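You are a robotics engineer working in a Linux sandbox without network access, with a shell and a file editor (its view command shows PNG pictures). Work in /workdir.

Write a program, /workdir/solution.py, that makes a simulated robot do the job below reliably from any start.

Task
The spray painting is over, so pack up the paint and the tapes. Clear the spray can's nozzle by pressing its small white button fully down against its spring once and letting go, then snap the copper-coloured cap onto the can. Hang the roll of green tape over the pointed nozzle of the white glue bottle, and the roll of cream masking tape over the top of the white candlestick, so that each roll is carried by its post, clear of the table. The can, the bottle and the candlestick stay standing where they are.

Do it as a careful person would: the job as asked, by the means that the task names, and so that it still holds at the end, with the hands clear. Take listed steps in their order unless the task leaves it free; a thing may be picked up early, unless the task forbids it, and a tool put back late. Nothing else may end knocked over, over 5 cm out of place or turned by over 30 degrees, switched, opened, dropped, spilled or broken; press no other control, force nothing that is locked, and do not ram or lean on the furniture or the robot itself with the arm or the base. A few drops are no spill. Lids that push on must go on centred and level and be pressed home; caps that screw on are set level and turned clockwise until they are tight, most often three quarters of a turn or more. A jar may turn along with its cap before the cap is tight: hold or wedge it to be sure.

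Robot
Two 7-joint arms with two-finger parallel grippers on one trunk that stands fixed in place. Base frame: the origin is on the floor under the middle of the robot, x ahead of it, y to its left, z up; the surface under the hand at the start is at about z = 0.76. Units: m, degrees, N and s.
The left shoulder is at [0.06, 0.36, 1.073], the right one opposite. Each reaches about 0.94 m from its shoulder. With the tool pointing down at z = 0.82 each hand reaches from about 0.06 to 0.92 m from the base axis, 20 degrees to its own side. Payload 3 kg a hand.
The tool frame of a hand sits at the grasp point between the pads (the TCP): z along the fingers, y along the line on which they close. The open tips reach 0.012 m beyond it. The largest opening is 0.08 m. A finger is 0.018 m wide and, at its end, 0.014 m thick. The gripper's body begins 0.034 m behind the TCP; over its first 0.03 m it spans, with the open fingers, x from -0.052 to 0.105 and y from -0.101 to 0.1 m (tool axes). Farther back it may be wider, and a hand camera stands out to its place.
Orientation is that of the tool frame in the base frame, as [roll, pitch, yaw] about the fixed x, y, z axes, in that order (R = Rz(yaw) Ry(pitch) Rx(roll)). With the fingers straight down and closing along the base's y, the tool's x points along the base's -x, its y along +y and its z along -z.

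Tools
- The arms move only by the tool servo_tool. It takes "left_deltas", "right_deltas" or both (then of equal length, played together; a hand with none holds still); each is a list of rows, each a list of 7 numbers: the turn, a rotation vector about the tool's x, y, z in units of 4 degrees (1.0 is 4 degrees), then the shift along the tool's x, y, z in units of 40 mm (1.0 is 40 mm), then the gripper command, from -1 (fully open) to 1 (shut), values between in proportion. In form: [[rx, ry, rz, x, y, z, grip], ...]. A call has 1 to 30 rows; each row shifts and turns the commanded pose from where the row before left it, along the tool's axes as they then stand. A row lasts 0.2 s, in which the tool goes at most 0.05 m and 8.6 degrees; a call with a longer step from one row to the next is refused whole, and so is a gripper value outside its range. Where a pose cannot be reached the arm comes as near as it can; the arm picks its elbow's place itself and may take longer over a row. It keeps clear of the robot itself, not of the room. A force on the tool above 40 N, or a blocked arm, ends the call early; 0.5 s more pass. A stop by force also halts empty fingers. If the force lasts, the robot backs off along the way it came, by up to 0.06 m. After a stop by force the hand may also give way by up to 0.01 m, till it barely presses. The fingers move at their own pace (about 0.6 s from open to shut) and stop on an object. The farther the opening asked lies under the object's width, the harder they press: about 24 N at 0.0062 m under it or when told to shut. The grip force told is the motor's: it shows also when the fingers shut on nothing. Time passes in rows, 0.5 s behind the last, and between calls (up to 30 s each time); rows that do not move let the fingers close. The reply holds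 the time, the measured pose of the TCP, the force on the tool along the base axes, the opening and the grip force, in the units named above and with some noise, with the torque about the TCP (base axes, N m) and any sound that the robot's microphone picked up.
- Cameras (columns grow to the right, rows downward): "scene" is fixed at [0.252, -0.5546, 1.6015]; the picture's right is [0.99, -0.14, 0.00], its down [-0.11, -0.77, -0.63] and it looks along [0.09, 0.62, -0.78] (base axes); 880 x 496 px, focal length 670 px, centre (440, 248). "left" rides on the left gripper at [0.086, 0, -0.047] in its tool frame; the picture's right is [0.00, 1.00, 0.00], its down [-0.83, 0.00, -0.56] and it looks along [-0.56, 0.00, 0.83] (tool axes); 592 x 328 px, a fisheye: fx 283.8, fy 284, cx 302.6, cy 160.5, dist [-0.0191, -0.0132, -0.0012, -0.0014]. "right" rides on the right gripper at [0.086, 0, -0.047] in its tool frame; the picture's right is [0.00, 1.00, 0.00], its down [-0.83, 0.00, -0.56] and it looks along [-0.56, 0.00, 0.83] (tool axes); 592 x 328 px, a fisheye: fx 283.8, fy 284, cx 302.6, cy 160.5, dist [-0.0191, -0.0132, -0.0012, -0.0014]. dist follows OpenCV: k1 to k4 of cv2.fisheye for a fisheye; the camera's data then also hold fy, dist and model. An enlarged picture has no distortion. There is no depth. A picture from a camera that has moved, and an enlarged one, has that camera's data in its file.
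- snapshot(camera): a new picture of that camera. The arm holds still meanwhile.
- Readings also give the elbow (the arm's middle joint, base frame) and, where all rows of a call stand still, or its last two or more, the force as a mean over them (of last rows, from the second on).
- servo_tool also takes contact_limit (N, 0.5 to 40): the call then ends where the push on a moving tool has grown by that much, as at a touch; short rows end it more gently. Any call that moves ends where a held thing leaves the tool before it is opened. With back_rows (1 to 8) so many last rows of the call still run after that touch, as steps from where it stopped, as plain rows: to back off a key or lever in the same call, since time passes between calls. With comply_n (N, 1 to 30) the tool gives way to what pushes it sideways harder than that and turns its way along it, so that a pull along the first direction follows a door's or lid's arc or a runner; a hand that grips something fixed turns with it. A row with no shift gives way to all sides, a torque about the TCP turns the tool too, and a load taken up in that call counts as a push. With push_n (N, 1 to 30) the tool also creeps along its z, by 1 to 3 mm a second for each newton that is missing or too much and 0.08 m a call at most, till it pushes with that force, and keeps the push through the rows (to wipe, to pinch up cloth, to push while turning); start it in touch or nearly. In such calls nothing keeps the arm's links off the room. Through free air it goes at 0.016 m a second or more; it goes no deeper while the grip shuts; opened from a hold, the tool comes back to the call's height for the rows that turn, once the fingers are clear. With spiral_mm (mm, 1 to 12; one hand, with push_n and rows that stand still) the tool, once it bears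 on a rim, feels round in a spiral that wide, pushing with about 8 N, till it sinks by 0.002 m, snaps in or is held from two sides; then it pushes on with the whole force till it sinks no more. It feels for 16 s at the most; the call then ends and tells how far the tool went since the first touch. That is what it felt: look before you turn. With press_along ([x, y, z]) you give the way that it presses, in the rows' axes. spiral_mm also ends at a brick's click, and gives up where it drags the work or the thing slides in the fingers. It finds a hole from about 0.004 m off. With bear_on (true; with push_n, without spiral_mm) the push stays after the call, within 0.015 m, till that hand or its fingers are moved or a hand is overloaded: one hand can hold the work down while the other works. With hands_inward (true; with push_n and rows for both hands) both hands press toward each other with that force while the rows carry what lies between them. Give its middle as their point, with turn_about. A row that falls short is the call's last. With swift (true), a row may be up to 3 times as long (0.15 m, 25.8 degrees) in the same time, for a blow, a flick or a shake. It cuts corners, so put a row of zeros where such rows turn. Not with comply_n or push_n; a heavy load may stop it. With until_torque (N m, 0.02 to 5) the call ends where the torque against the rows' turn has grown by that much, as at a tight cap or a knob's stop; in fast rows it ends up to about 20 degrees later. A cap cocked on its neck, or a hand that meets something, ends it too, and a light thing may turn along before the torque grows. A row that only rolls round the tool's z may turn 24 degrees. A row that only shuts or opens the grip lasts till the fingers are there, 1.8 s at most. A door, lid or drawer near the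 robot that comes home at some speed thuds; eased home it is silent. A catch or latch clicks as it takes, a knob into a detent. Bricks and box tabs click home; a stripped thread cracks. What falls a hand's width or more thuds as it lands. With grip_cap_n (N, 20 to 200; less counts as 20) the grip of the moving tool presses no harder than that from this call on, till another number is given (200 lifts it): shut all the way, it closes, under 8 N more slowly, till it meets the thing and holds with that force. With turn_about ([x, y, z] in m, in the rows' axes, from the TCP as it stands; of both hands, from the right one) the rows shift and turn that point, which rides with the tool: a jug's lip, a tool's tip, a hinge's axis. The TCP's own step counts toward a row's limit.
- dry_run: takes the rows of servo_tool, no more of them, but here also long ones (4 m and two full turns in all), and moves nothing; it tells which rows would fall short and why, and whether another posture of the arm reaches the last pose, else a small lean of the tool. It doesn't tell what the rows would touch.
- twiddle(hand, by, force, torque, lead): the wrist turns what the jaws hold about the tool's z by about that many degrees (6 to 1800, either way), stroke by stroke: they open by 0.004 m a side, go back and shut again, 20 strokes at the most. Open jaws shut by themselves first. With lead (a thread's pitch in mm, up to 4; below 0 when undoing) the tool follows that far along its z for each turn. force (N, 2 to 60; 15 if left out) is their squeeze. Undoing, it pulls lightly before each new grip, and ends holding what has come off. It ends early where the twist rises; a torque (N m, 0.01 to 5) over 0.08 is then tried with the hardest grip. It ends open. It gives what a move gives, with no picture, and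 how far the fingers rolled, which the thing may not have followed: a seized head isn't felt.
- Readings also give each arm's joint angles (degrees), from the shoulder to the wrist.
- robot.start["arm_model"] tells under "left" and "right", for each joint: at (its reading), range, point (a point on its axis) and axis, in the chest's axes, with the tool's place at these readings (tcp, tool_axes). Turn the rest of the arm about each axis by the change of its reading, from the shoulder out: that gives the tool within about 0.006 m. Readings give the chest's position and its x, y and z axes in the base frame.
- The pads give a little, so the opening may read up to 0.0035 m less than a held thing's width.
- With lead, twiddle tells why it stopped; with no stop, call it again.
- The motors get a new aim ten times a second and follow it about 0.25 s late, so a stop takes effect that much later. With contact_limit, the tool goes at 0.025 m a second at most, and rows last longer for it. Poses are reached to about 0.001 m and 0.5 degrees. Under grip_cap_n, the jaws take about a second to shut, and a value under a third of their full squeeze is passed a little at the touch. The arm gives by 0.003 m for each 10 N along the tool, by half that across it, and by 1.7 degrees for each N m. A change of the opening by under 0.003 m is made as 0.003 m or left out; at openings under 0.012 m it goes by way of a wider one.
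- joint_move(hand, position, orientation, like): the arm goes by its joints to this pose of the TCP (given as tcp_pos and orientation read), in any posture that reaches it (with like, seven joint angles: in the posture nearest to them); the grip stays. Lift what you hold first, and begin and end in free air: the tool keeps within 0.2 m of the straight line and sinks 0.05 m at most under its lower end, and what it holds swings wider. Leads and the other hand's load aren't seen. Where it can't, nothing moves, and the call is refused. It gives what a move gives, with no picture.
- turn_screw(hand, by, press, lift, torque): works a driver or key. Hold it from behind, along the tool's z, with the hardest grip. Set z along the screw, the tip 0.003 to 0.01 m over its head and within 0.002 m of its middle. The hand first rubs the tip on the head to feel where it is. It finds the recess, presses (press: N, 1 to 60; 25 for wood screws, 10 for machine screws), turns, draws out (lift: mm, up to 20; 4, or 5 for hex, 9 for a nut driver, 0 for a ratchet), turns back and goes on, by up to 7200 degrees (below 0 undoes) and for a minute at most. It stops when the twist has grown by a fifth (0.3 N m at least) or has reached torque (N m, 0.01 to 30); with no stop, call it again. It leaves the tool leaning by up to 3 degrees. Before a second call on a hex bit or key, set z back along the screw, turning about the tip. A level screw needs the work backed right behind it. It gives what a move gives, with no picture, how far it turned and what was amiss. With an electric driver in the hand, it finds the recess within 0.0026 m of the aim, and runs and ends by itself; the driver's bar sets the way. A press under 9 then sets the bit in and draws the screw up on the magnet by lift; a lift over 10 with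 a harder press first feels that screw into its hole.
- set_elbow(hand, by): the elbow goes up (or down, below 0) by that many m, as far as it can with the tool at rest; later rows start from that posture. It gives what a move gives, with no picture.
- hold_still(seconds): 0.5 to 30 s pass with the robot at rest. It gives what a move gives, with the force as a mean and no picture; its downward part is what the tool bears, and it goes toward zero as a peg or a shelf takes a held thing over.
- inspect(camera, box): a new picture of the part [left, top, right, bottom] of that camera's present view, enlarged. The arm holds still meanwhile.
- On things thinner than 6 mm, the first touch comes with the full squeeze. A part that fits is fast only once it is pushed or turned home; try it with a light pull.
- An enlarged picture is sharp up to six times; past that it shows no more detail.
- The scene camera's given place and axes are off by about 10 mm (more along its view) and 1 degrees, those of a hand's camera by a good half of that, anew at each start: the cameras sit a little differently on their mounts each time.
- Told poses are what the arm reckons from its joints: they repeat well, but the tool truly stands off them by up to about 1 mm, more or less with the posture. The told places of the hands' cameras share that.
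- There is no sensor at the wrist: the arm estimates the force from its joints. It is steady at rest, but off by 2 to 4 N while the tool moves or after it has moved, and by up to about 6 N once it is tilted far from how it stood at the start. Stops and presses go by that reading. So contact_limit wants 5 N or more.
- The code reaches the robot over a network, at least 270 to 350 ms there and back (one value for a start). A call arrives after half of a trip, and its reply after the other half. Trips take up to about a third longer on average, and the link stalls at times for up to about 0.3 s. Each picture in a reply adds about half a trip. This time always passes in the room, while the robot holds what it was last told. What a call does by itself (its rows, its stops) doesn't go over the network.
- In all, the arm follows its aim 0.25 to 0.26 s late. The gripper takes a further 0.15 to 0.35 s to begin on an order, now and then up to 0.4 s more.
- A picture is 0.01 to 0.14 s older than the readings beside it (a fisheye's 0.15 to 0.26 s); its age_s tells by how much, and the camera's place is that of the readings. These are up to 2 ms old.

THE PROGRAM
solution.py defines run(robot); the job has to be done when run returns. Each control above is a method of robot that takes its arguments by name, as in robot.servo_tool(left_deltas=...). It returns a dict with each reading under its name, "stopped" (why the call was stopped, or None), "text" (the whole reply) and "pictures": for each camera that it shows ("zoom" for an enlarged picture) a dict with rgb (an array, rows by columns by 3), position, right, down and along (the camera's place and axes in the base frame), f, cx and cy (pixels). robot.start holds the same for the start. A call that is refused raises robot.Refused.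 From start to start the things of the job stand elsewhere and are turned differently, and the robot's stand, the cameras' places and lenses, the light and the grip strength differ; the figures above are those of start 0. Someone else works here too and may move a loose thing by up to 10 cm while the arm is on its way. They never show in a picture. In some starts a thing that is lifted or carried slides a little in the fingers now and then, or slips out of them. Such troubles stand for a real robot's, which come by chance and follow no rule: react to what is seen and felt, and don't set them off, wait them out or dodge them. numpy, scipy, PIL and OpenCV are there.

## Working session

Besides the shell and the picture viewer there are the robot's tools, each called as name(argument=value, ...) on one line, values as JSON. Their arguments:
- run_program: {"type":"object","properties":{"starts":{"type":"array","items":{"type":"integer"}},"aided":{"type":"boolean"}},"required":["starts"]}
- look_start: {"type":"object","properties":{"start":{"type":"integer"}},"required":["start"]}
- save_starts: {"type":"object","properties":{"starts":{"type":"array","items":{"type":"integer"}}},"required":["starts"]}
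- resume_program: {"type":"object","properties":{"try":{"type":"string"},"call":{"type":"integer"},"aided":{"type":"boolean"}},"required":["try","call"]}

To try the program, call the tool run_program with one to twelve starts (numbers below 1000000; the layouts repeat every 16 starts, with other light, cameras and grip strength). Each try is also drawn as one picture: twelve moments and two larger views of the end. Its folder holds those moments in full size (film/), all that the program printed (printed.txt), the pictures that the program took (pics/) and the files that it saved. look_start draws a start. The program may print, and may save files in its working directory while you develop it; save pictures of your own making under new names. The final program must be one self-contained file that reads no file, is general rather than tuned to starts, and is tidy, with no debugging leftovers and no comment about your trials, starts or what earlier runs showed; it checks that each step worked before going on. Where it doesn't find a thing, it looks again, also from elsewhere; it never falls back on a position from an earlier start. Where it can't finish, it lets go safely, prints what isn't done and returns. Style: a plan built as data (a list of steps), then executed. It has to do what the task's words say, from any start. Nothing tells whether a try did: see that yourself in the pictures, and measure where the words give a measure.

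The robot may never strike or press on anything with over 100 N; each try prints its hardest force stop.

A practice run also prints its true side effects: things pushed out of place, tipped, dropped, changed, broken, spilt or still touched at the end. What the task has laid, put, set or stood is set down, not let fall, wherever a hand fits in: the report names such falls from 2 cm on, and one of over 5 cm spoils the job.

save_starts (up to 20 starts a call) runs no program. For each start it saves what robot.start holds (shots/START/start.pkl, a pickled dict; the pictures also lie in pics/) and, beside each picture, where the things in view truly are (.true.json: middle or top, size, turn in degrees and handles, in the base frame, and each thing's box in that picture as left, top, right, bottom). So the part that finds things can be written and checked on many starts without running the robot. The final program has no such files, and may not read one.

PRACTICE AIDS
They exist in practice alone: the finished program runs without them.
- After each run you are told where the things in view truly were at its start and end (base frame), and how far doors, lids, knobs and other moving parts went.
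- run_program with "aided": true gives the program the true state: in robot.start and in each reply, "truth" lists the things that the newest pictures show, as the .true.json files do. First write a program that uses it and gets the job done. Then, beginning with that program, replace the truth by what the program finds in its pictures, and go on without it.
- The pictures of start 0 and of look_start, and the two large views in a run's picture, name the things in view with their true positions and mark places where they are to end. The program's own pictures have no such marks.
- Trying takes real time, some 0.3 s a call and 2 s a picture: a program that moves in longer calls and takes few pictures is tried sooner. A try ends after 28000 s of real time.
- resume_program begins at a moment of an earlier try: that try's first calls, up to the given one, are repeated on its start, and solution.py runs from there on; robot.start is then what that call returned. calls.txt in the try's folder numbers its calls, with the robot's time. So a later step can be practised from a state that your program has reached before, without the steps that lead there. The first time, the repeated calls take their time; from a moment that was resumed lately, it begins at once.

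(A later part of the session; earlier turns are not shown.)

View /workdir/dev/sheet0.png

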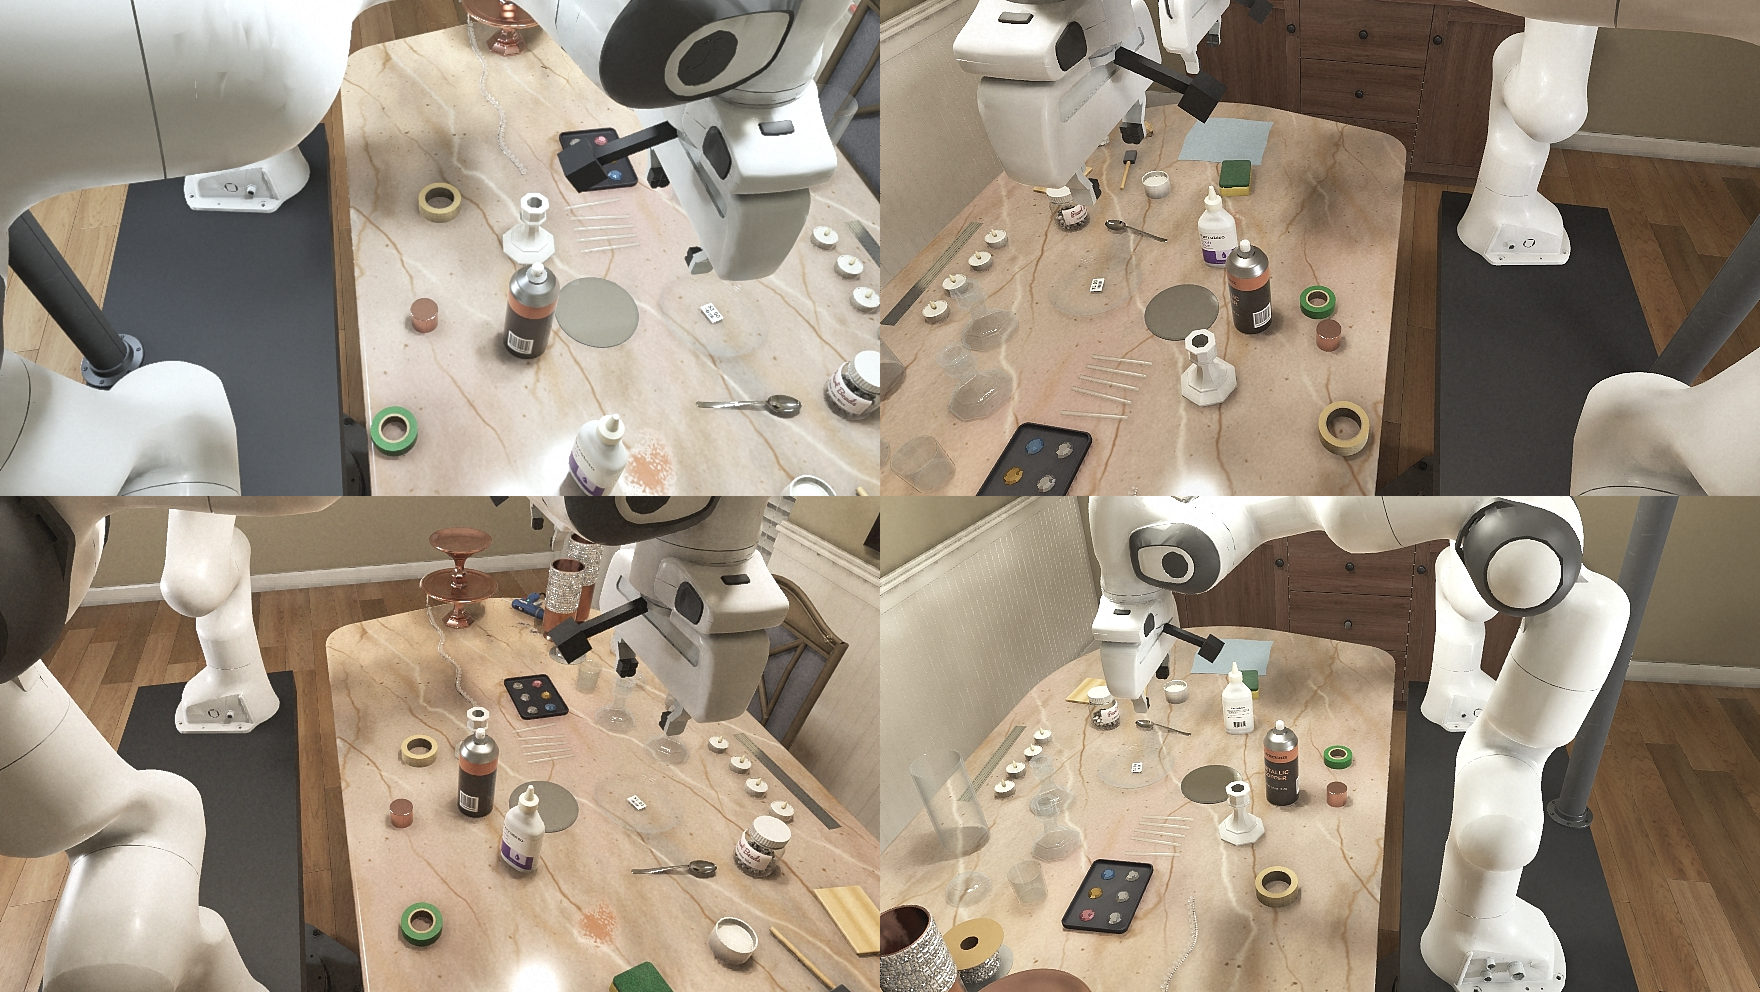

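View /workdir/dev/sheet1.png

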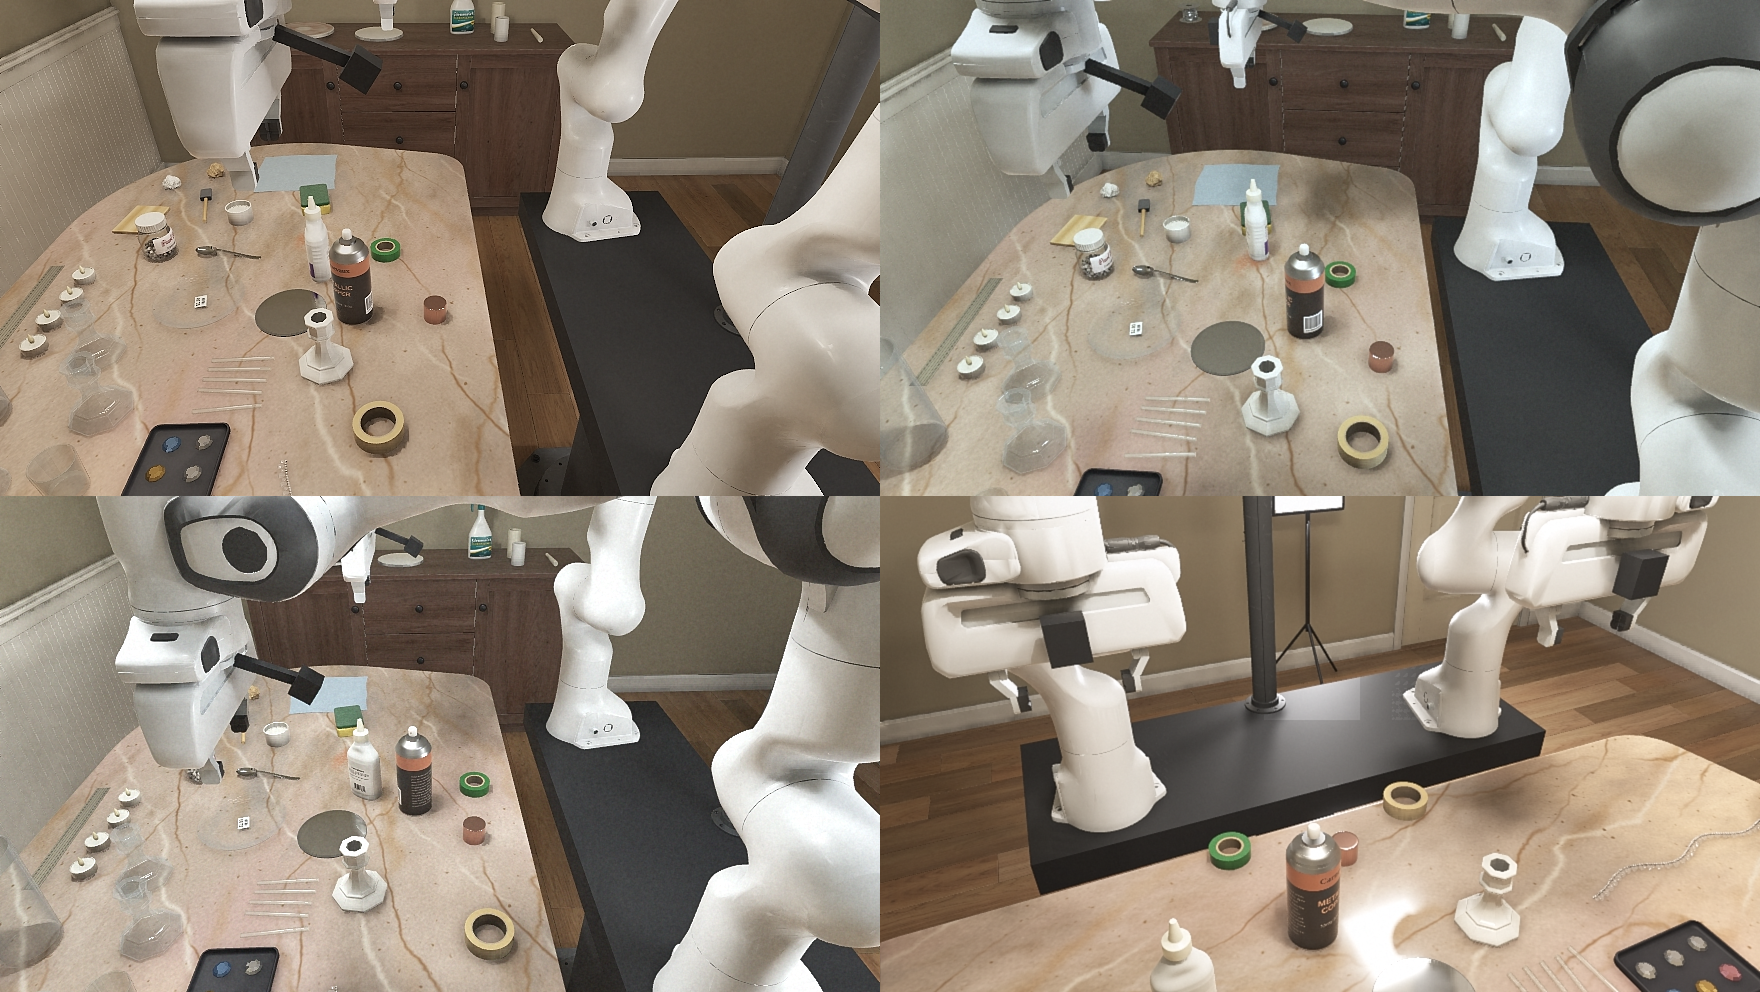

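View /workdir/dev/sheet2.png

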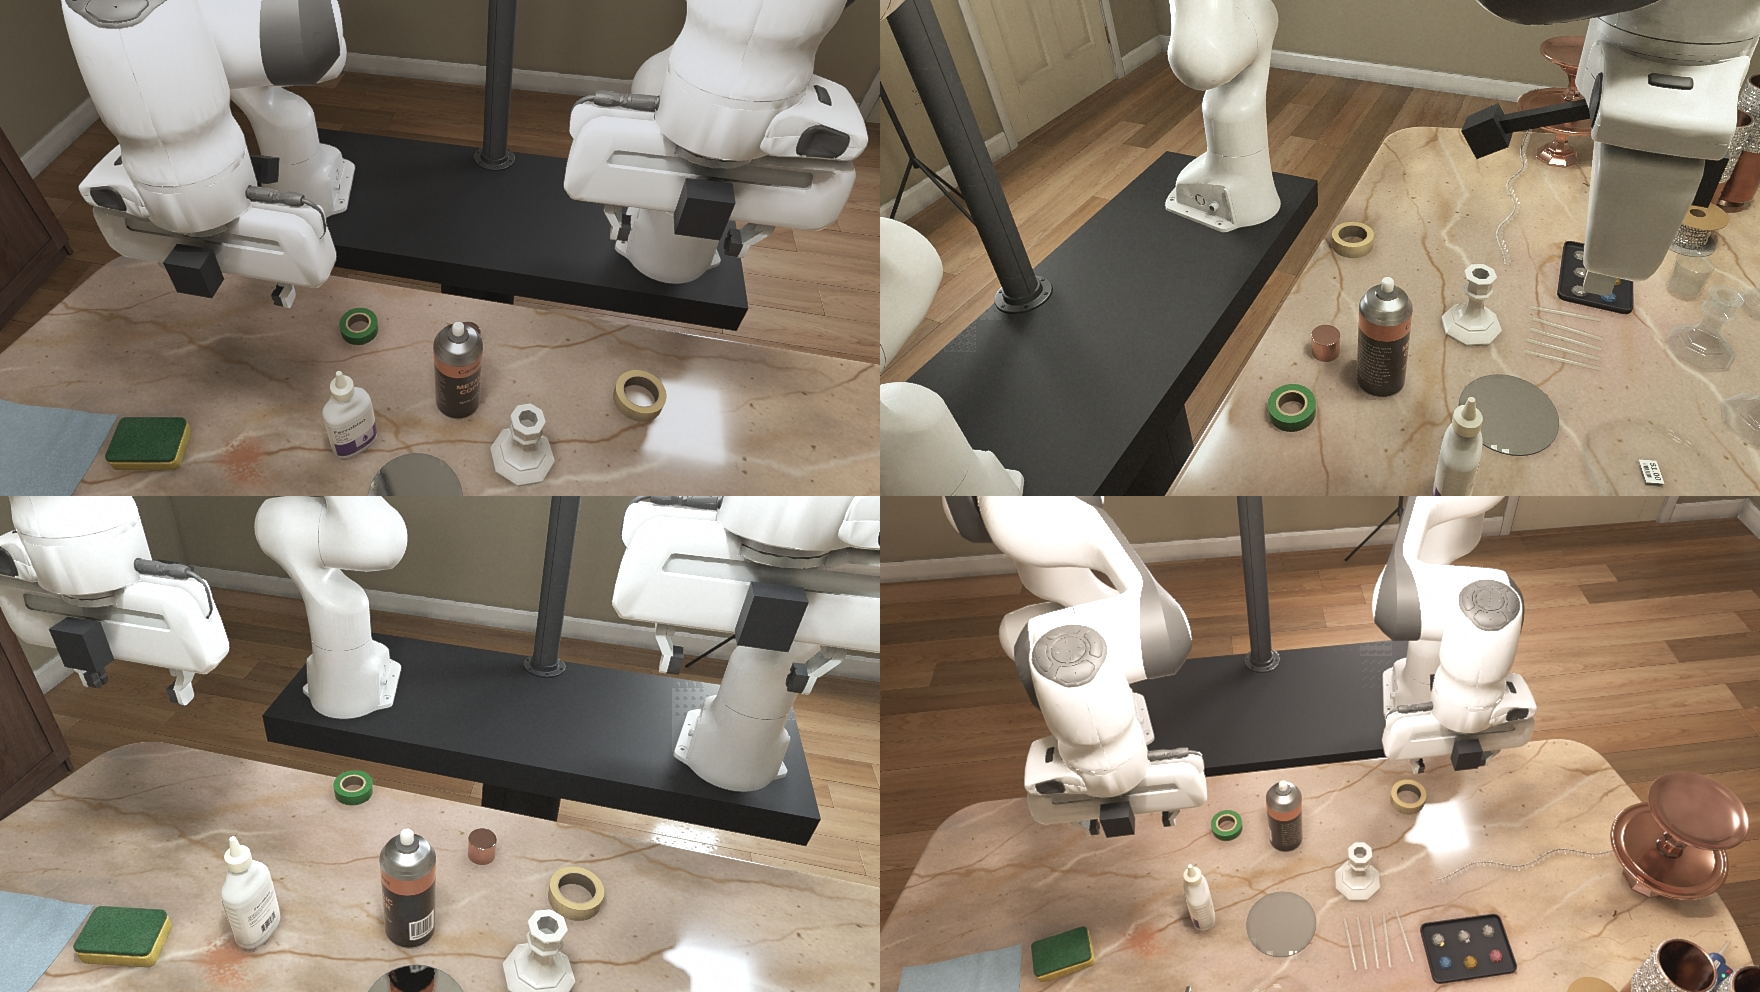

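View /workdir/dev/sheet3.png

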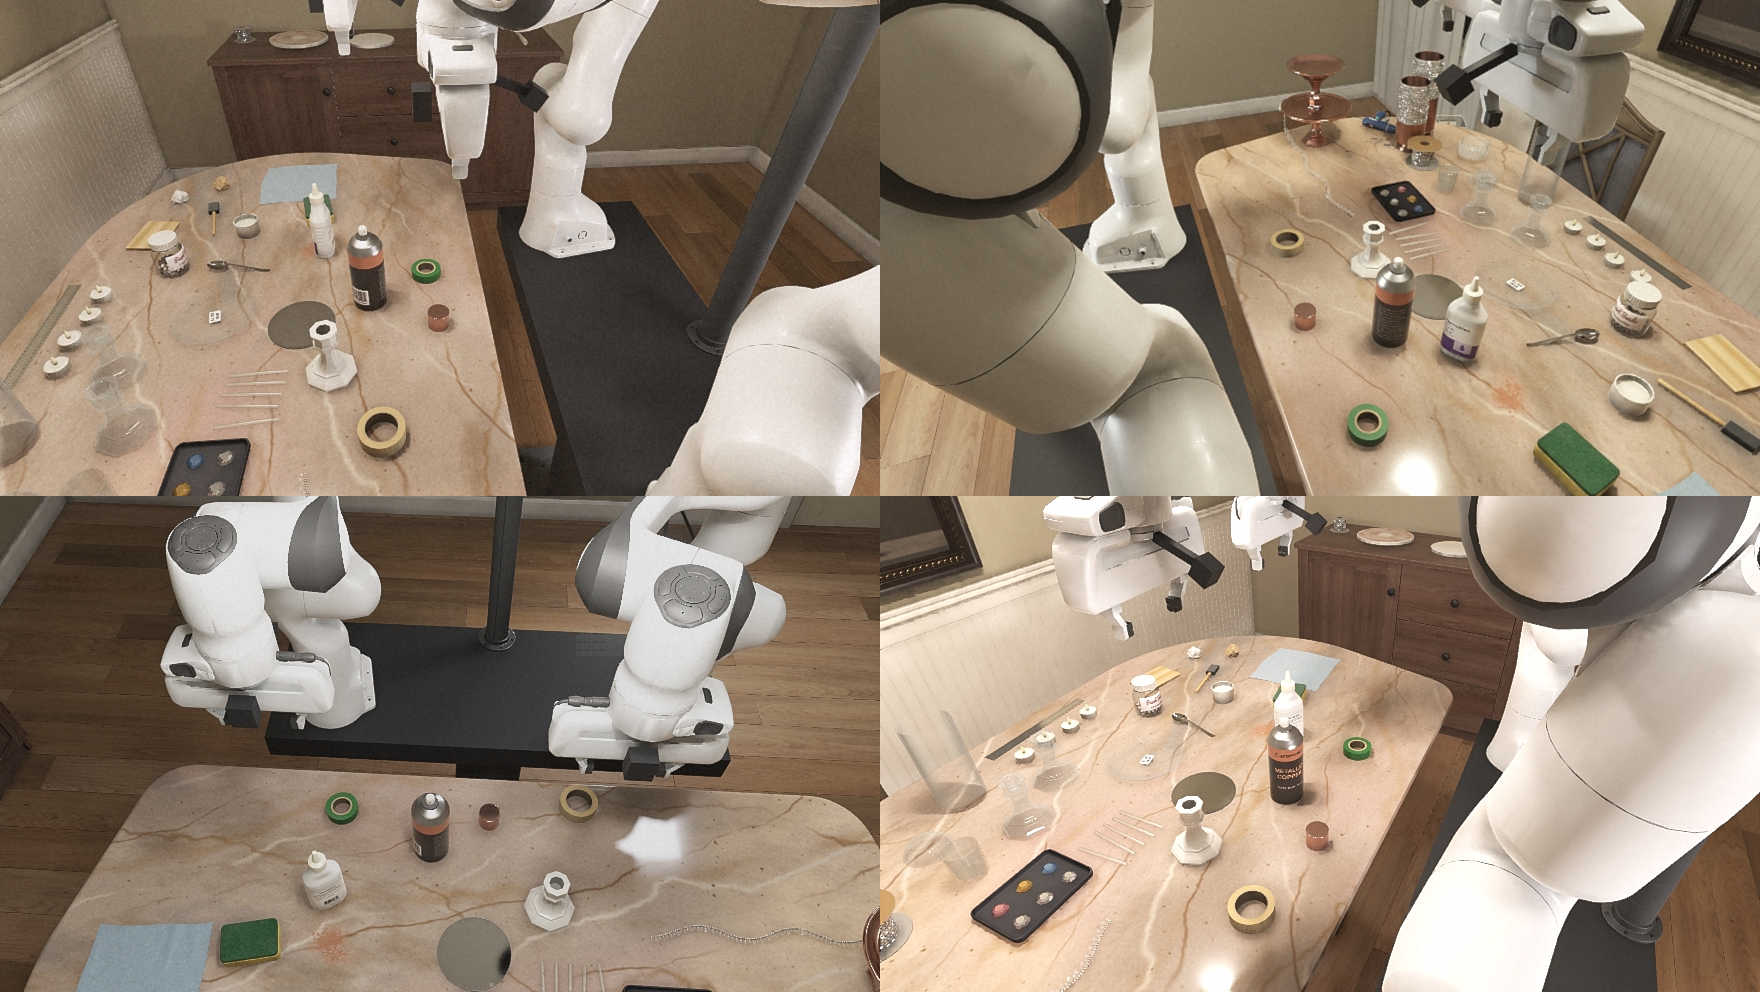

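```bash
cd /workdir; cat > dev/explore1.py <<'E'
import pickle, time, numpy as np
from scipy.spatial.transform import Rotation as Rot
DOWN=np.diag([-1.,1,-1])
def ori(yaw=0,tilt=0):
    return Rot.from_euler('z',yaw,degrees=True).as_matrix()@DOWN@Rot.from_euler('y',tilt,degrees=True).as_matrix()
class A:
    def __init__(s,robot): s.r=robot; s.st=robot.start; s.log=[]
    def pose(s,h): return np.array(s.st[h+'_tcp_pos']),Rot.from_euler('xyz',s.st[h+'_orientation'],degrees=True).as_matrix()
    def move(s,h,p,R,g=-1,**k):
        p0,R0=s.pose(h); p=np.array(p,float)
        rv=Rot.from_matrix(R0.T@R).as_rotvec()
        n=int(max(1,np.ceil(np.linalg.norm(p-p0)/0.04),np.ceil(np.degrees(np.linalg.norm(rv))/7)))
        rows=[]
        for i in range(n):
            Ri=R0@Rot.from_rotvec(rv*i/n).as_matrix()
            rows.append([*map(float,np.degrees(rv)/n/4),*map(float,Ri.T@(p-p0)/n/0.04),g])
        t=time.time()
        s.st=s.r.servo_tool(**{h+'_deltas':rows},**k)
        p1,R1=s.pose(h)
        print('move',h,n,'err',np.round((p1-p)*1000,1),np.round(np.degrees(Rot.from_matrix(R.T@R1).as_rotvec()),2),s.st['stopped'],list(s.st.get('pictures',{})),'t',s.st['t'],'real',round(time.time()-t,2),s.st[h+'_joint angles'])
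    def snap(s,c,tag,box=None):
        t=time.time()
        r=s.r.snapshot(camera=c) if box is None else s.r.inspect(camera=c,box=box)
        print('snap',tag,{k:(v['rgb'].shape,{a:b for a,b in v.items() if a in('f','cx','cy','model')}) for k,v in r['pictures'].items()},'real',round(time.time()-t,2),list(r.keys()) if not s.log else '')
        s.log.append((tag,r))
        return r
def run(robot):
    a=A(robot)
    T={t['name']:t for t in robot.start['truth']}
    print(T.keys())
    cam=np.array([0.086,0,-0.047])
    def look(h,c,yaw,tilt): 
        R=ori(yaw,tilt); a.move(h,np.array(c)-R@cam,R)
    a.move('left',[0.45,0.4,1.2],ori())
    print(a.st['text'])
    look('right',[0.42,-0.05,1.25],0,34)
    r=a.snap('right','survey'); print(r['text']); print([t for t in r['truth'] if 'cap' in t['name']])
    r=a.snap('right','surveyzoom',[150,0,450,328]); print(r['text'])
    r=a.snap('right','surveyzoom2',[0,0,592,328]); print(r['text'])
    for n in ['spray button','glue bottle','white candlestick','insulating tape','masking tape']:
        c=np.array(T[n]['centre']); top=T[n].get('foot_top_z',[0,0.941])[1]
        look('right',[c[0],c[1],max(top+0.2,1.1)],0,34)
        a.snap('right',n)
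        a.snap('right',n+'z',[302-60,160-50,302+60,160+50])
    pickle.dump(a.log,open('log.pkl','wb'))
E
cp dev/explore1.py solution.py
```

```text
(no output)
```

run_program(starts=[0], aided=true)

```text
start 0: the program ran to its end; ended at 23 s after 20 calls; force stops 0; side effects: none; picture: runs/002_start0/film.png
truly, at the start (base frame, m): spray button middle [0.442, -0.065, 0.934], slid to -0.0 (shut 0.0, open 0.003); copper spray can middle [0.442, -0.065, 0.842], turned -153.0 degrees; insulating tape middle [0.238, -0.181, 0.769], turned -76.0 degrees; glue bottle middle [0.48, -0.273, 0.847], turned -68.0 degrees; masking tape middle [0.355, 0.218, 0.772], turned 37.0 degrees; white candlestick middle [0.487, 0.112, 0.813], turned 58.0 degrees; glue stick middle [0.616, 0.185, 0.764], turned -85.0 degrees; glue stick middle [0.621, 0.152, 0.764], turned -95.0 degrees; glue stick middle [0.62, 0.129, 0.764], turned -94.0 degrees; gem middle [0.632, 0.243, 0.767], turned -83.0 degrees; glue stick middle [0.618, 0.107, 0.764], turned -91.0 degrees; glue stick middle [0.617, 0.086, 0.764], turned -88.0 degrees; gem middle [0.633, 0.29, 0.767], turned -126.0 degrees; gem middle [0.676, 0.244, 0.767], turned -85.0 degrees; gem tray middle [0.655, 0.29, 0.766], turned -90.0 degrees; gem middle [0.681, 0.288, 0.767], turned -125.0 degrees
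truly, at the end (base frame, m): spray button middle [0.442, -0.065, 0.934], slid to -0.0 (shut 0.0, open 0.003); copper spray can middle [0.442, -0.065, 0.842], turned -153.0 degrees; insulating tape middle [0.238, -0.181, 0.769], turned -76.0 degrees; glue bottle middle [0.48, -0.273, 0.847], turned -68.0 degrees; masking tape middle [0.355, 0.218, 0.772], turned 37.0 degrees; white candlestick middle [0.487, 0.112, 0.813], turned 58.0 degrees; glue stick middle [0.616, 0.185, 0.764], turned -85.0 degrees; spray can cap middle [0.3, -0.01, 0.777], turned -90.0 degrees; gem middle [0.632, 0.243, 0.767], turned -83.0 degrees; glue stick middle [0.621, 0.152, 0.764], turned -95.0 degrees; glue stick middle [0.62, 0.129, 0.764], turned -94.0 degrees; gem middle [0.633, 0.29, 0.767], turned -126.0 degrees; glue stick middle [0.618, 0.107, 0.764], turned -91.0 degrees; glue stick middle [0.617, 0.086, 0.764], turned -88.0 degrees; gem middle [0.629, 0.336, 0.767], turned -168.0 degrees; gem tray middle [0.655, 0.29, 0.766], turned -90.0 degrees
truly, parts that move: spray button slides from 0 (shut) to 3 (open) mm: -0 at the start, -0 to -0 on the way, -0 at the end
0002, -0.0001, 1.0731]
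chest axes: [[1.0, 0.0001, -0.0002], [-0.0001, 1.0, 0.0001], [0.0002, -0.0001, 1.0]]
move right 5 err [-0.3  0.   0.5] [-0.01 -0.1   0.17] None [] t 4.2 real 1.34 [14.3, 10.3, 17.5, 91.3, 15.0, 107.6, 33.3]
snap survey {'right': ((328, 592, 3), {'f': 283.8, 'cx': 302.6, 'cy': 160.5, 'model': 'fisheye'})} real 1.0 ['stopped', 'text', 'taken', 'truth', 'pictures']
taken
[{'name': 'spray can cap', 'centre': [0.3, -0.01, 0.777], 'size': [0.042, 0.041, 0.034], 'yaw': -90.0, 'tilt': 0, 'foot_top_z': [0.76, 0.794]}]
snap surveyzoom {'zoom': ((592, 592, 3), {'f': 389.8, 'cx': 302.0, 'cy': 287.2})} real 1.0 
1.37 times; it has an f, cx and cy of its own
snap surveyzoom2 {'zoom': ((592, 592, 3), {'f': 138.0, 'cx': 295.8, 'cy': 295.8})} real 0.86 
0.49 times; it has an f, cx and cy of its own
move right 3 err [0.1 0.4 0.2] [-0.06  0.2   0.08] None [] t 7.0 real 1.11 [13.7, 15.3, 16.3, 100.5, 12.5, 94.9, 28.3]
snap spray button {'right': ((328, 592, 3), {'f': 283.8, 'cx': 302.6, 'cy': 160.5, 'model': 'fisheye'})} real 0.75 
snap spray buttonz {'zoom': ((592, 592, 3), {'f': 1362.0, 'cx': 299.1, 'cy': 298.4})} real 0.84 
move right 6 err [ 0.3  0.5 -0.2] [-0.02 -0.3  -0.42] None [] t 10.0 real 1.37 [1.9, 9.7, 7.0, 107.7, 3.9, 96.1, 7.9]
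snap glue bottle {'right': ((328, 592, 3), {'f': 283.8, 'cx': 302.6, 'cy': 160.5, 'model': 'fisheye'})} real 0.71 
snap glue bottlez {'zoom': ((592, 592, 3), {'f': 1362.0, 'cx': 299.1, 'cy': 298.4})} real 0.86 
move right 10 err [ 1.2 -1.4 -1.7] [0.22 0.2  0.41] None [] t 13.8 real 2.07 [27.8, 46.8, 18.0, 58.9, 9.7, 101.5, 43.5]
snap white candlestick {'right': ((328, 592, 3), {'f': 283.8, 'cx': 302.6, 'cy': 160.5, 'model': 'fisheye'})} real 0.85 
snap white candlestickz {'zoom': ((592, 592, 3), {'f': 1362.0, 'cx': 299.1, 'cy': 298.4})} real 0.84 
move right 10 err [ 0.3 -0.7 -0.6] [-0.43  0.   -0.25] None [] t 17.7 real 1.97 [14.3, -23.7, 13.2, 150.1, 19.3, 85.2, 17.6]
snap insulating tape {'right': ((328, 592, 3), {'f': 283.8, 'cx': 302.6, 'cy': 160.5, 'model': 'fisheye'})} real 0.88 
snap insulating tapez {'zoom': ((592, 592, 3), {'f': 1362.0, 'cx': 299.1, 'cy': 298.4})} real 0.83 
move right 11 err [-1.1  0.7 -1.5] [ 0.46  0.1  -0.08] None [] t 21.7 real 2.03 [35.6, 42.1, 24.6, 69.7, 11.7, 90.8, 55.1]
snap masking tape {'right': ((328, 592, 3), {'f': 283.8, 'cx': 302.6, 'cy': 160.5, 'model': 'fisheye'})} real 0.76 
snap masking tapez {'zoom': ((592, 592, 3), {'f': 1362.0, 'cx': 299.1, 'cy': 298.4})} real 0.86
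```

```bash
cd /workdir; ls -R runs/002_start0 | head -60; head -c 2000 runs/002_start0/printed.txt; cat runs/002_start0/calls.txt | cut -c1-200; cat > dev/sheet.py <<'E'
import sys
from PIL import Image
out,cols,*fs=sys.argv[1:]
cols=int(cols)
ims=[Image.open(f).convert('RGB') for f in fs]
w=max(i.width for i in ims)
rows=[ims[i:i+cols] for i in range(0,len(ims),cols)]
H=sum(max(i.height for i in r) for r in rows)
W=Image.new('RGB',(w*cols,H)); y=0
for r in rows:
    for k,i in enumerate(r): W.paste(i,(k*w,y))
    y+=max(i.height for i in r)
W.save(out)
E
```

```text
runs/002_start0:
calls.txt
film
film.png
log.pkl
pics
printed.txt
solution.py

runs/002_start0/film:
00_0s.png
01_0s.png
02_5s.png
03_5s.png
04_5s.png
05_11s.png
06_11s.png
07_18s.png
08_18s.png
09_18s.png
10_23s.png
11_23s.png

runs/002_start0/pics:
000_left.json
000_left.png
000_right.json
000_right.png
000_scene.json
000_scene.png
003_right.json
003_right.png
004_zoom.json
004_zoom.png
005_zoom.json
005_zoom.png
008_right.json
008_right.png
009_zoom.json
009_zoom.png
011_right.json
011_right.png
012_zoom.json
012_zoom.png
015_right.json
015_right.png
016_zoom.json
016_zoom.png
019_right.json
019_right.png
020_zoom.json
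020_zoom.png
022_right.json
022_right.png
023_zoom.json
023_zoom.png
dict_keys(['spray button', 'copper spray can', 'insulating tape', 'glue bottle', 'masking tape', 'white candlestick', 'glue stick', 'gem', 'gem tray'])
move left 7 err [-0.4  0.  -0.3] [ 0.2 -0.1  0. ] None [] t 2.1 real 1.41 [6.3, -31.0, -9.6, 129.7, -4.8, 80.8, -1.2]
t: 2.1
left_tcp_pos: [0.4496, 0.4, 1.1997]
left_orientation: [-179.8, 0.1, -180.0]
left_contact_force: [0.4, -0.8, -1.3]
left_moment: [0.11, -0.08, -0.07]
left_grip_width: 0.08
left_gripper_force: 0.1
left_joint angles: [6.3, -31.0, -9.6, 129.7, -4.8, 80.8, -1.2]
left_elbow: [-0.0309, 0.3841, 1.386]
right_tcp_pos: [0.4945, -0.2219, 1.2049]
right_orientation: [180.0, 0.0, -180.0]
right_contact_force: [0.7, -0.4, 0.1]
right_moment: [-0.06, 0.3, -0.2]
right_grip_width: 0.08
right_gripper_force: 0.2
right_joint angles: [7.0, -19.3, 9.0, 119.1, 3.0, 79.9, 15.0]
right_elbow: [0.031, -0.3501, 1.398]
left joints allow a turn about the tool's z of: [270.0, -130.0]
chest position: [0.0002, -0.0001, 1.0731]
chest axes: [[1.0, 0.0001, -0.0002], [-0.0001, 1.0, 0.0001], [0.0002, -0.0001, 1.0]]
move right 5 err [-0.3  0.   0.5] [-0.01 -0.1   0.17] None [] t 4.2 real 1.34 [14.3, 10.3, 17.5, 91.3, 15.0, 107.6, 33.3]
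snap survey {'right': ((328, 592, 3), {'f': 283.8, 'cx': 302.6, 'cy': 160.5, 'model': 'fisheye'})} real 1.0 ['stopped', 'text', 'taken', 'truth', 'pictures']
taken
[{'name': 'spray can cap', 'centre': [0.3, -0.01, 0.777], 'size': [0.042, 0.041, 0.034], 'yaw': -90.0, 'tilt': 0, 'foot_top_z': [0.76, 0.794]}]
snap surveyzoom {'zoom': ((592, 592, 3), {'f': 389.8, 'cx': 302.0, 'cy': 287.2})} real 1.0 
1.37 times; it has an f, cx and cy of its own
snap surveyzoom2 {'zoom': ((592, 592, 3), {'f': 138.0, 'cx': 295.8, 'cy': 295.8})} real 0.86 
0.49 times; it has an f, cx and cy of its own
move right 3 err [0.1 0.4 0.2] [-0.06  0.2   0.08] None [] t 7.0 real 1.11 [13.7, 15.3, 16.3, 100.5, 12.5, 94.9, 28.3]
snap spray button {'right': ((328, 592, 3), {'f': 283.8, 'cx': 302.6, 'cy': 160.5, 'model': 'fisheye'})} real 0.1 2.1 s servo_tool
2 4.2 s servo_tool
3 4.5 s snapshot
4 5.0 s inspect
5 5.4 s inspect
6 7.0 s servo_tool
7 7.3 s snapshot
8 7.8 s inspect
9 10.0 s servo_tool
10 10.3 s snapshot
11 10.8 s inspect
12 13.8 s servo_tool
13 14.1 s snapshot
14 14.5 s inspect
15 17.7 s servo_tool
16 18.0 s snapshot
17 18.5 s inspect
18 21.7 s servo_tool
19 22.0 s snapshot
20 22.4 s inspect
```

```bash
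cd /workdir; P=runs/002_start0/pics; cat $P/004_zoom.json $P/003_right.json; python3 dev/sheet.py dev/s.png 3 $P/003_right.png $P/008_right.png $P/019_right.png $P/004_zoom.png $P/009_zoom.png $P/012_zoom.png $P/016_zoom.png $P/020_zoom.png $P/023_zoom.png
```

```text
{"position": [0.4202, -0.051, 1.2506], "right": [0.0024, 1.0, -0.0012], "down": [1.0, -0.0024, 0.0077], "along": [0.0077, -0.0012, -1.0], "f": 389.8, "cx": 302.0, "cy": 287.2, "age_s": 0.232}{"position": [0.4203, -0.051, 1.2506], "right": [0.0025, 1.0, -0.0011], "down": [1.0, -0.0025, 0.0074], "along": [0.0074, -0.0011, -1.0], "f": 283.8, "cx": 302.6, "cy": 160.5, "fy": 284.0, "dist": [-0.0191, -0.0132, -0.0012, -0.0014], "model": "fisheye", "age_s": 0.251}
```

View /workdir/dev/s.png

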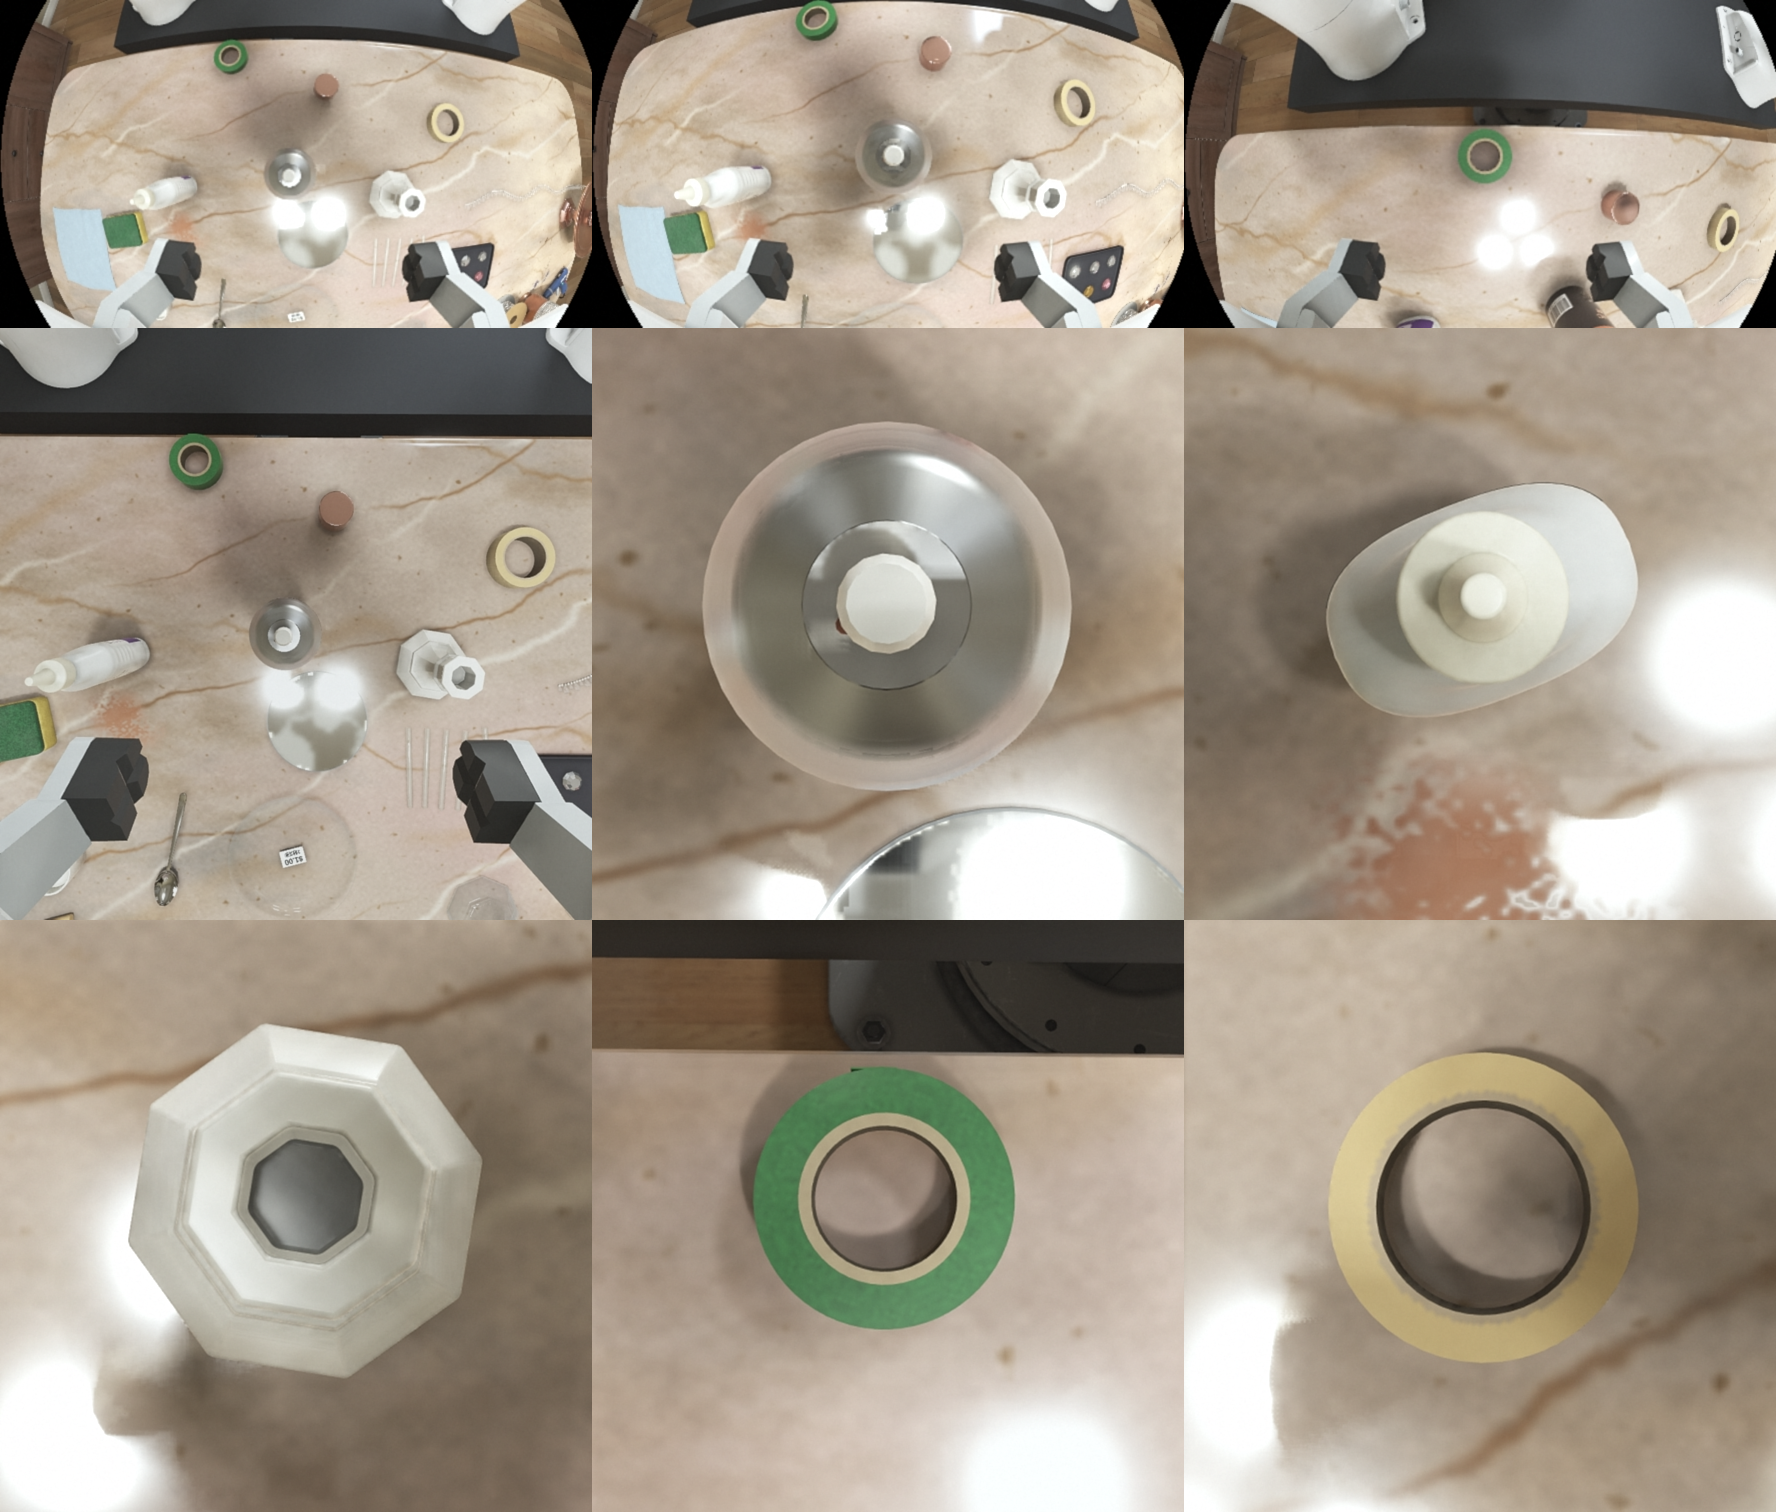

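```bash
cd /workdir; python3 - <<'E'
s=open('dev/explore1.py').read()
head=s[:s.index('def run(robot)')]
open('dev/head.py','w').write(head)
open('solution.py','w').write(head+'''
def run(robot):
    a=A(robot)
    T={t['name']:t for t in robot.start['truth']}
    cam=np.array([0.086,0,-0.047])
    def side(h,obj,yaw,dist,z,tag,half,tilt=-56):
        R=ori(yaw,tilt); d=np.array([np.cos(np.radians(yaw)),np.sin(np.radians(yaw)),0])
        c=np.array([obj[0],obj[1],z])-d*dist
        p=c-R@cam
        a.move(h,[p[0],p[1],1.1],R)
        a.move(h,p,R)
        a.snap(h,tag,[302-half,160-half,302+half,160+half])
        a.move(h,[p[0],p[1],1.1],R)
    side('left',T['white candlestick']['centre'],-60,0.22,0.85,'candle',110)
    a.move('left',[0.45,0.4,1.2],ori())
    side('right',T['glue bottle']['centre'],60,0.22,0.90,'bottle',70)
    side('right',T['spray button']['centre'],50,0.2,0.925,'can',50)
    a.move('right',[0.35,-0.15,1.1],ori(90,-20))
    R=ori(90,-20); al=R@np.array([-0.56,0,0.83]); c=np.array([0.3,-0.01,0.777])-al*0.22
    a.move('right',c-R@cam,R)
    a.snap('right','cap',[302-50,160-50,302+50,160+50])
    pickle.dump(a.log,open('log.pkl','wb'))
''')
E
```

```text
(no output)
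```

run_program(starts=[0], aided=true)

```text
start 0: the program ran to its end; ended at 29 s after 16 calls; force stops 0; side effects: none; picture: runs/003_start0/film.png
truly, at the start (base frame, m): spray button middle [0.442, -0.065, 0.934], slid to -0.0 (shut 0.0, open 0.003); copper spray can middle [0.442, -0.065, 0.842], turned -153.0 degrees; insulating tape middle [0.238, -0.181, 0.769], turned -76.0 degrees; glue bottle middle [0.48, -0.273, 0.847], turned -68.0 degrees; masking tape middle [0.355, 0.218, 0.772], turned 37.0 degrees; white candlestick middle [0.487, 0.112, 0.813], turned 58.0 degrees; glue stick middle [0.616, 0.185, 0.764], turned -85.0 degrees; glue stick middle [0.621, 0.152, 0.764], turned -95.0 degrees; glue stick middle [0.62, 0.129, 0.764], turned -94.0 degrees; gem middle [0.632, 0.243, 0.767], turned -83.0 degrees; glue stick middle [0.618, 0.107, 0.764], turned -91.0 degrees; glue stick middle [0.617, 0.086, 0.764], turned -88.0 degrees; gem middle [0.633, 0.29, 0.767], turned -126.0 degrees; gem middle [0.676, 0.244, 0.767], turned -85.0 degrees; gem tray middle [0.655, 0.29, 0.766], turned -90.0 degrees; gem middle [0.681, 0.288, 0.767], turned -125.0 degrees
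truly, at the end (base frame, m): spray button middle [0.442, -0.065, 0.934], slid to -0.0 (shut 0.0, open 0.003); copper spray can middle [0.442, -0.065, 0.842], turned -153.0 degrees; insulating tape middle [0.238, -0.181, 0.769], turned -76.0 degrees; glue bottle middle [0.48, -0.273, 0.847], turned -68.0 degrees; masking tape middle [0.355, 0.218, 0.772], turned 37.0 degrees; white candlestick middle [0.487, 0.112, 0.813], turned 58.0 degrees; spray can cap middle [0.3, -0.01, 0.777], turned -90.0 degrees; round mirror middle [0.56, -0.03, 0.761], turned -90.0 degrees; glue stick middle [0.617, 0.086, 0.764], turned -88.0 degrees; glue stick middle [0.618, 0.107, 0.764], turned -91.0 degrees; glue stick middle [0.62, 0.129, 0.764], turned -94.0 degrees; glue stick middle [0.621, 0.152, 0.764], turned -95.0 degrees; cake stand middle [0.564, 0.671, 0.875], turned -90.0 degrees; sponge middle [0.57, -0.41, 0.776]; glue stick middle [0.616, 0.185, 0.764], turned -85.0 degrees; glass plate middle [0.73, -0.06, 0.769], turned -90.0 degrees
truly, parts that move: spray button slides from 0 (shut) to 3 (open) mm: -0 at the start, -0 to -0 on the way, -0 at the end
move left 12 err [ 0.4 -0.4 -0.4] [ 0.07 -0.3   0.11] None [] t 3.1 real 2.02 [48.4, -56.8, -39.0, 171.5, 24.1, 17.0, -69.2]
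move left 6 err [-1.8  0.9  0.1] [ 0.02  0.2  -0.06] None [] t 5.1 real 1.29 [89.0, -67.4, -92.3, 172.2, 38.1, -21.4, -117.2]
snap candle {'zoom': ((592, 592, 3), {'f': 679.1, 'cx': 297.6, 'cy': 297.3})} real 1.1 ['stopped', 'text', '2.39 times; it has an f, cx and cy of its own', 'truth', 'pictures']
move left 6 err [ 1.1  0.4 -0.7] [-0.13  0.5  -0.23] None [] t 7.6 real 1.52 [40.8, -51.8, -28.4, 169.4, 43.4, 21.8, -81.6]
move left 12 err [0.4 0.5 0.3] [ 0.1 -0.3  0.2] None [] t 10.9 real 2.11 [-10.1, -30.4, 3.2, 129.7, 1.8, 80.5, -7.8]
move right 12 err [ 0.4 -0.9  0.2] [-0.  -0.1 -0. ] None [] t 14.2 real 2.5 [24.8, -59.5, -49.6, 163.8, 16.9, 45.0, -83.9]
move right 4 err [-0.4  0.3 -0.7] [-0.  -0.2 -0. ] None [] t 15.8 real 1.13 [41.8, -50.2, -77.8, 170.0, 18.2, 24.9, -106.3]
snap bottle {'zoom': ((592, 592, 3), {'f': 1147.3, 'cx': 298.6, 'cy': 298.0})} real 1.87 
move right 4 err [1.  1.1 0.8] [0.17 0.3  0.11] None [] t 17.9 real 1.27 [24.6, -59.2, -48.9, 163.8, 17.2, 44.9, -83.6]
move right 6 err [-1.3  0.2 -0.9] [ 0.12 -0.1  -0.06] None [] t 20.3 real 1.53 [8.9, -57.9, 29.7, 171.7, 92.9, 32.9, -84.0]
move right 4 err [-0.5 -0.7  0.8] [-0.03 -0.1   0.11] None [] t 21.9 real 1.06 [-2.1, -38.3, 44.2, 172.4, 132.1, 35.7, -123.2]
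snap can {'zoom': ((592, 592, 3), {'f': 1642.4, 'cx': 299.4, 'cy': 299.0})} real 1.3 
move right 4 err [0.3 0.  0. ] [-0.15  0.2   0.17] None [] t 24.0 real 1.25 [9.6, -57.1, 28.4, 171.4, 91.7, 32.4, -83.6]
move right 8 err [ 0.7 -0.2  0.1] [-0.2   0.1  -0.28] None [] t 26.4 real 1.71 [1.0, -45.2, 23.4, 153.5, 38.6, 67.4, -86.3]
move right 6 err [ 0.4  0.  -0.5] [0.17 0.   0.19] None [] t 28.6 real 1.44 [12.8, -15.3, 41.7, 165.5, 68.6, 22.9, -98.6]
snap cap {'zoom': ((592, 592, 3), {'f': 1642.4, 'cx': 299.4, 'cy': 299.0})} real 0.92
```

```bash
cd /workdir; P=runs/003_start0/pics; for f in $P/*zoom.json; do cat $f; echo; done; python3 dev/sheet.py dev/s.png 2 $P/*zoom.png
```

```text
{"position": [0.3747, 0.3038, 0.8518], "right": [0.8646, 0.5024, -0.0011], "down": [0.0015, -0.0004, 1.0], "along": [0.5024, -0.8646, -0.0011], "f": 679.1, "cx": 297.6, "cy": 297.3, "age_s": 0.191}
{"position": [0.3696, -0.4644, 0.8997], "right": [-0.8656, 0.5008, -0.0004], "down": [-0.0017, -0.0023, 1.0], "along": [0.5008, 0.8656, 0.0029], "f": 1147.3, "cx": 298.6, "cy": 298.0, "age_s": 0.248}
{"position": [0.313, -0.2198, 0.9262], "right": [-0.7669, 0.6418, 0.003], "down": [0.0001, -0.0045, 1.0], "along": [0.6418, 0.7669, 0.0034], "f": 1642.4, "cx": 299.4, "cy": 299.0, "age_s": 0.254}
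{"position": [0.2998, -0.189, 0.9063], "right": [-1.0, 0.0047, -0.0029], "down": [0.0004, 0.5852, 0.8109], "along": [0.0055, 0.8109, -0.5852], "f": 1642.4, "cx": 299.4, "cy": 299.0, "age_s": 0.247}
```

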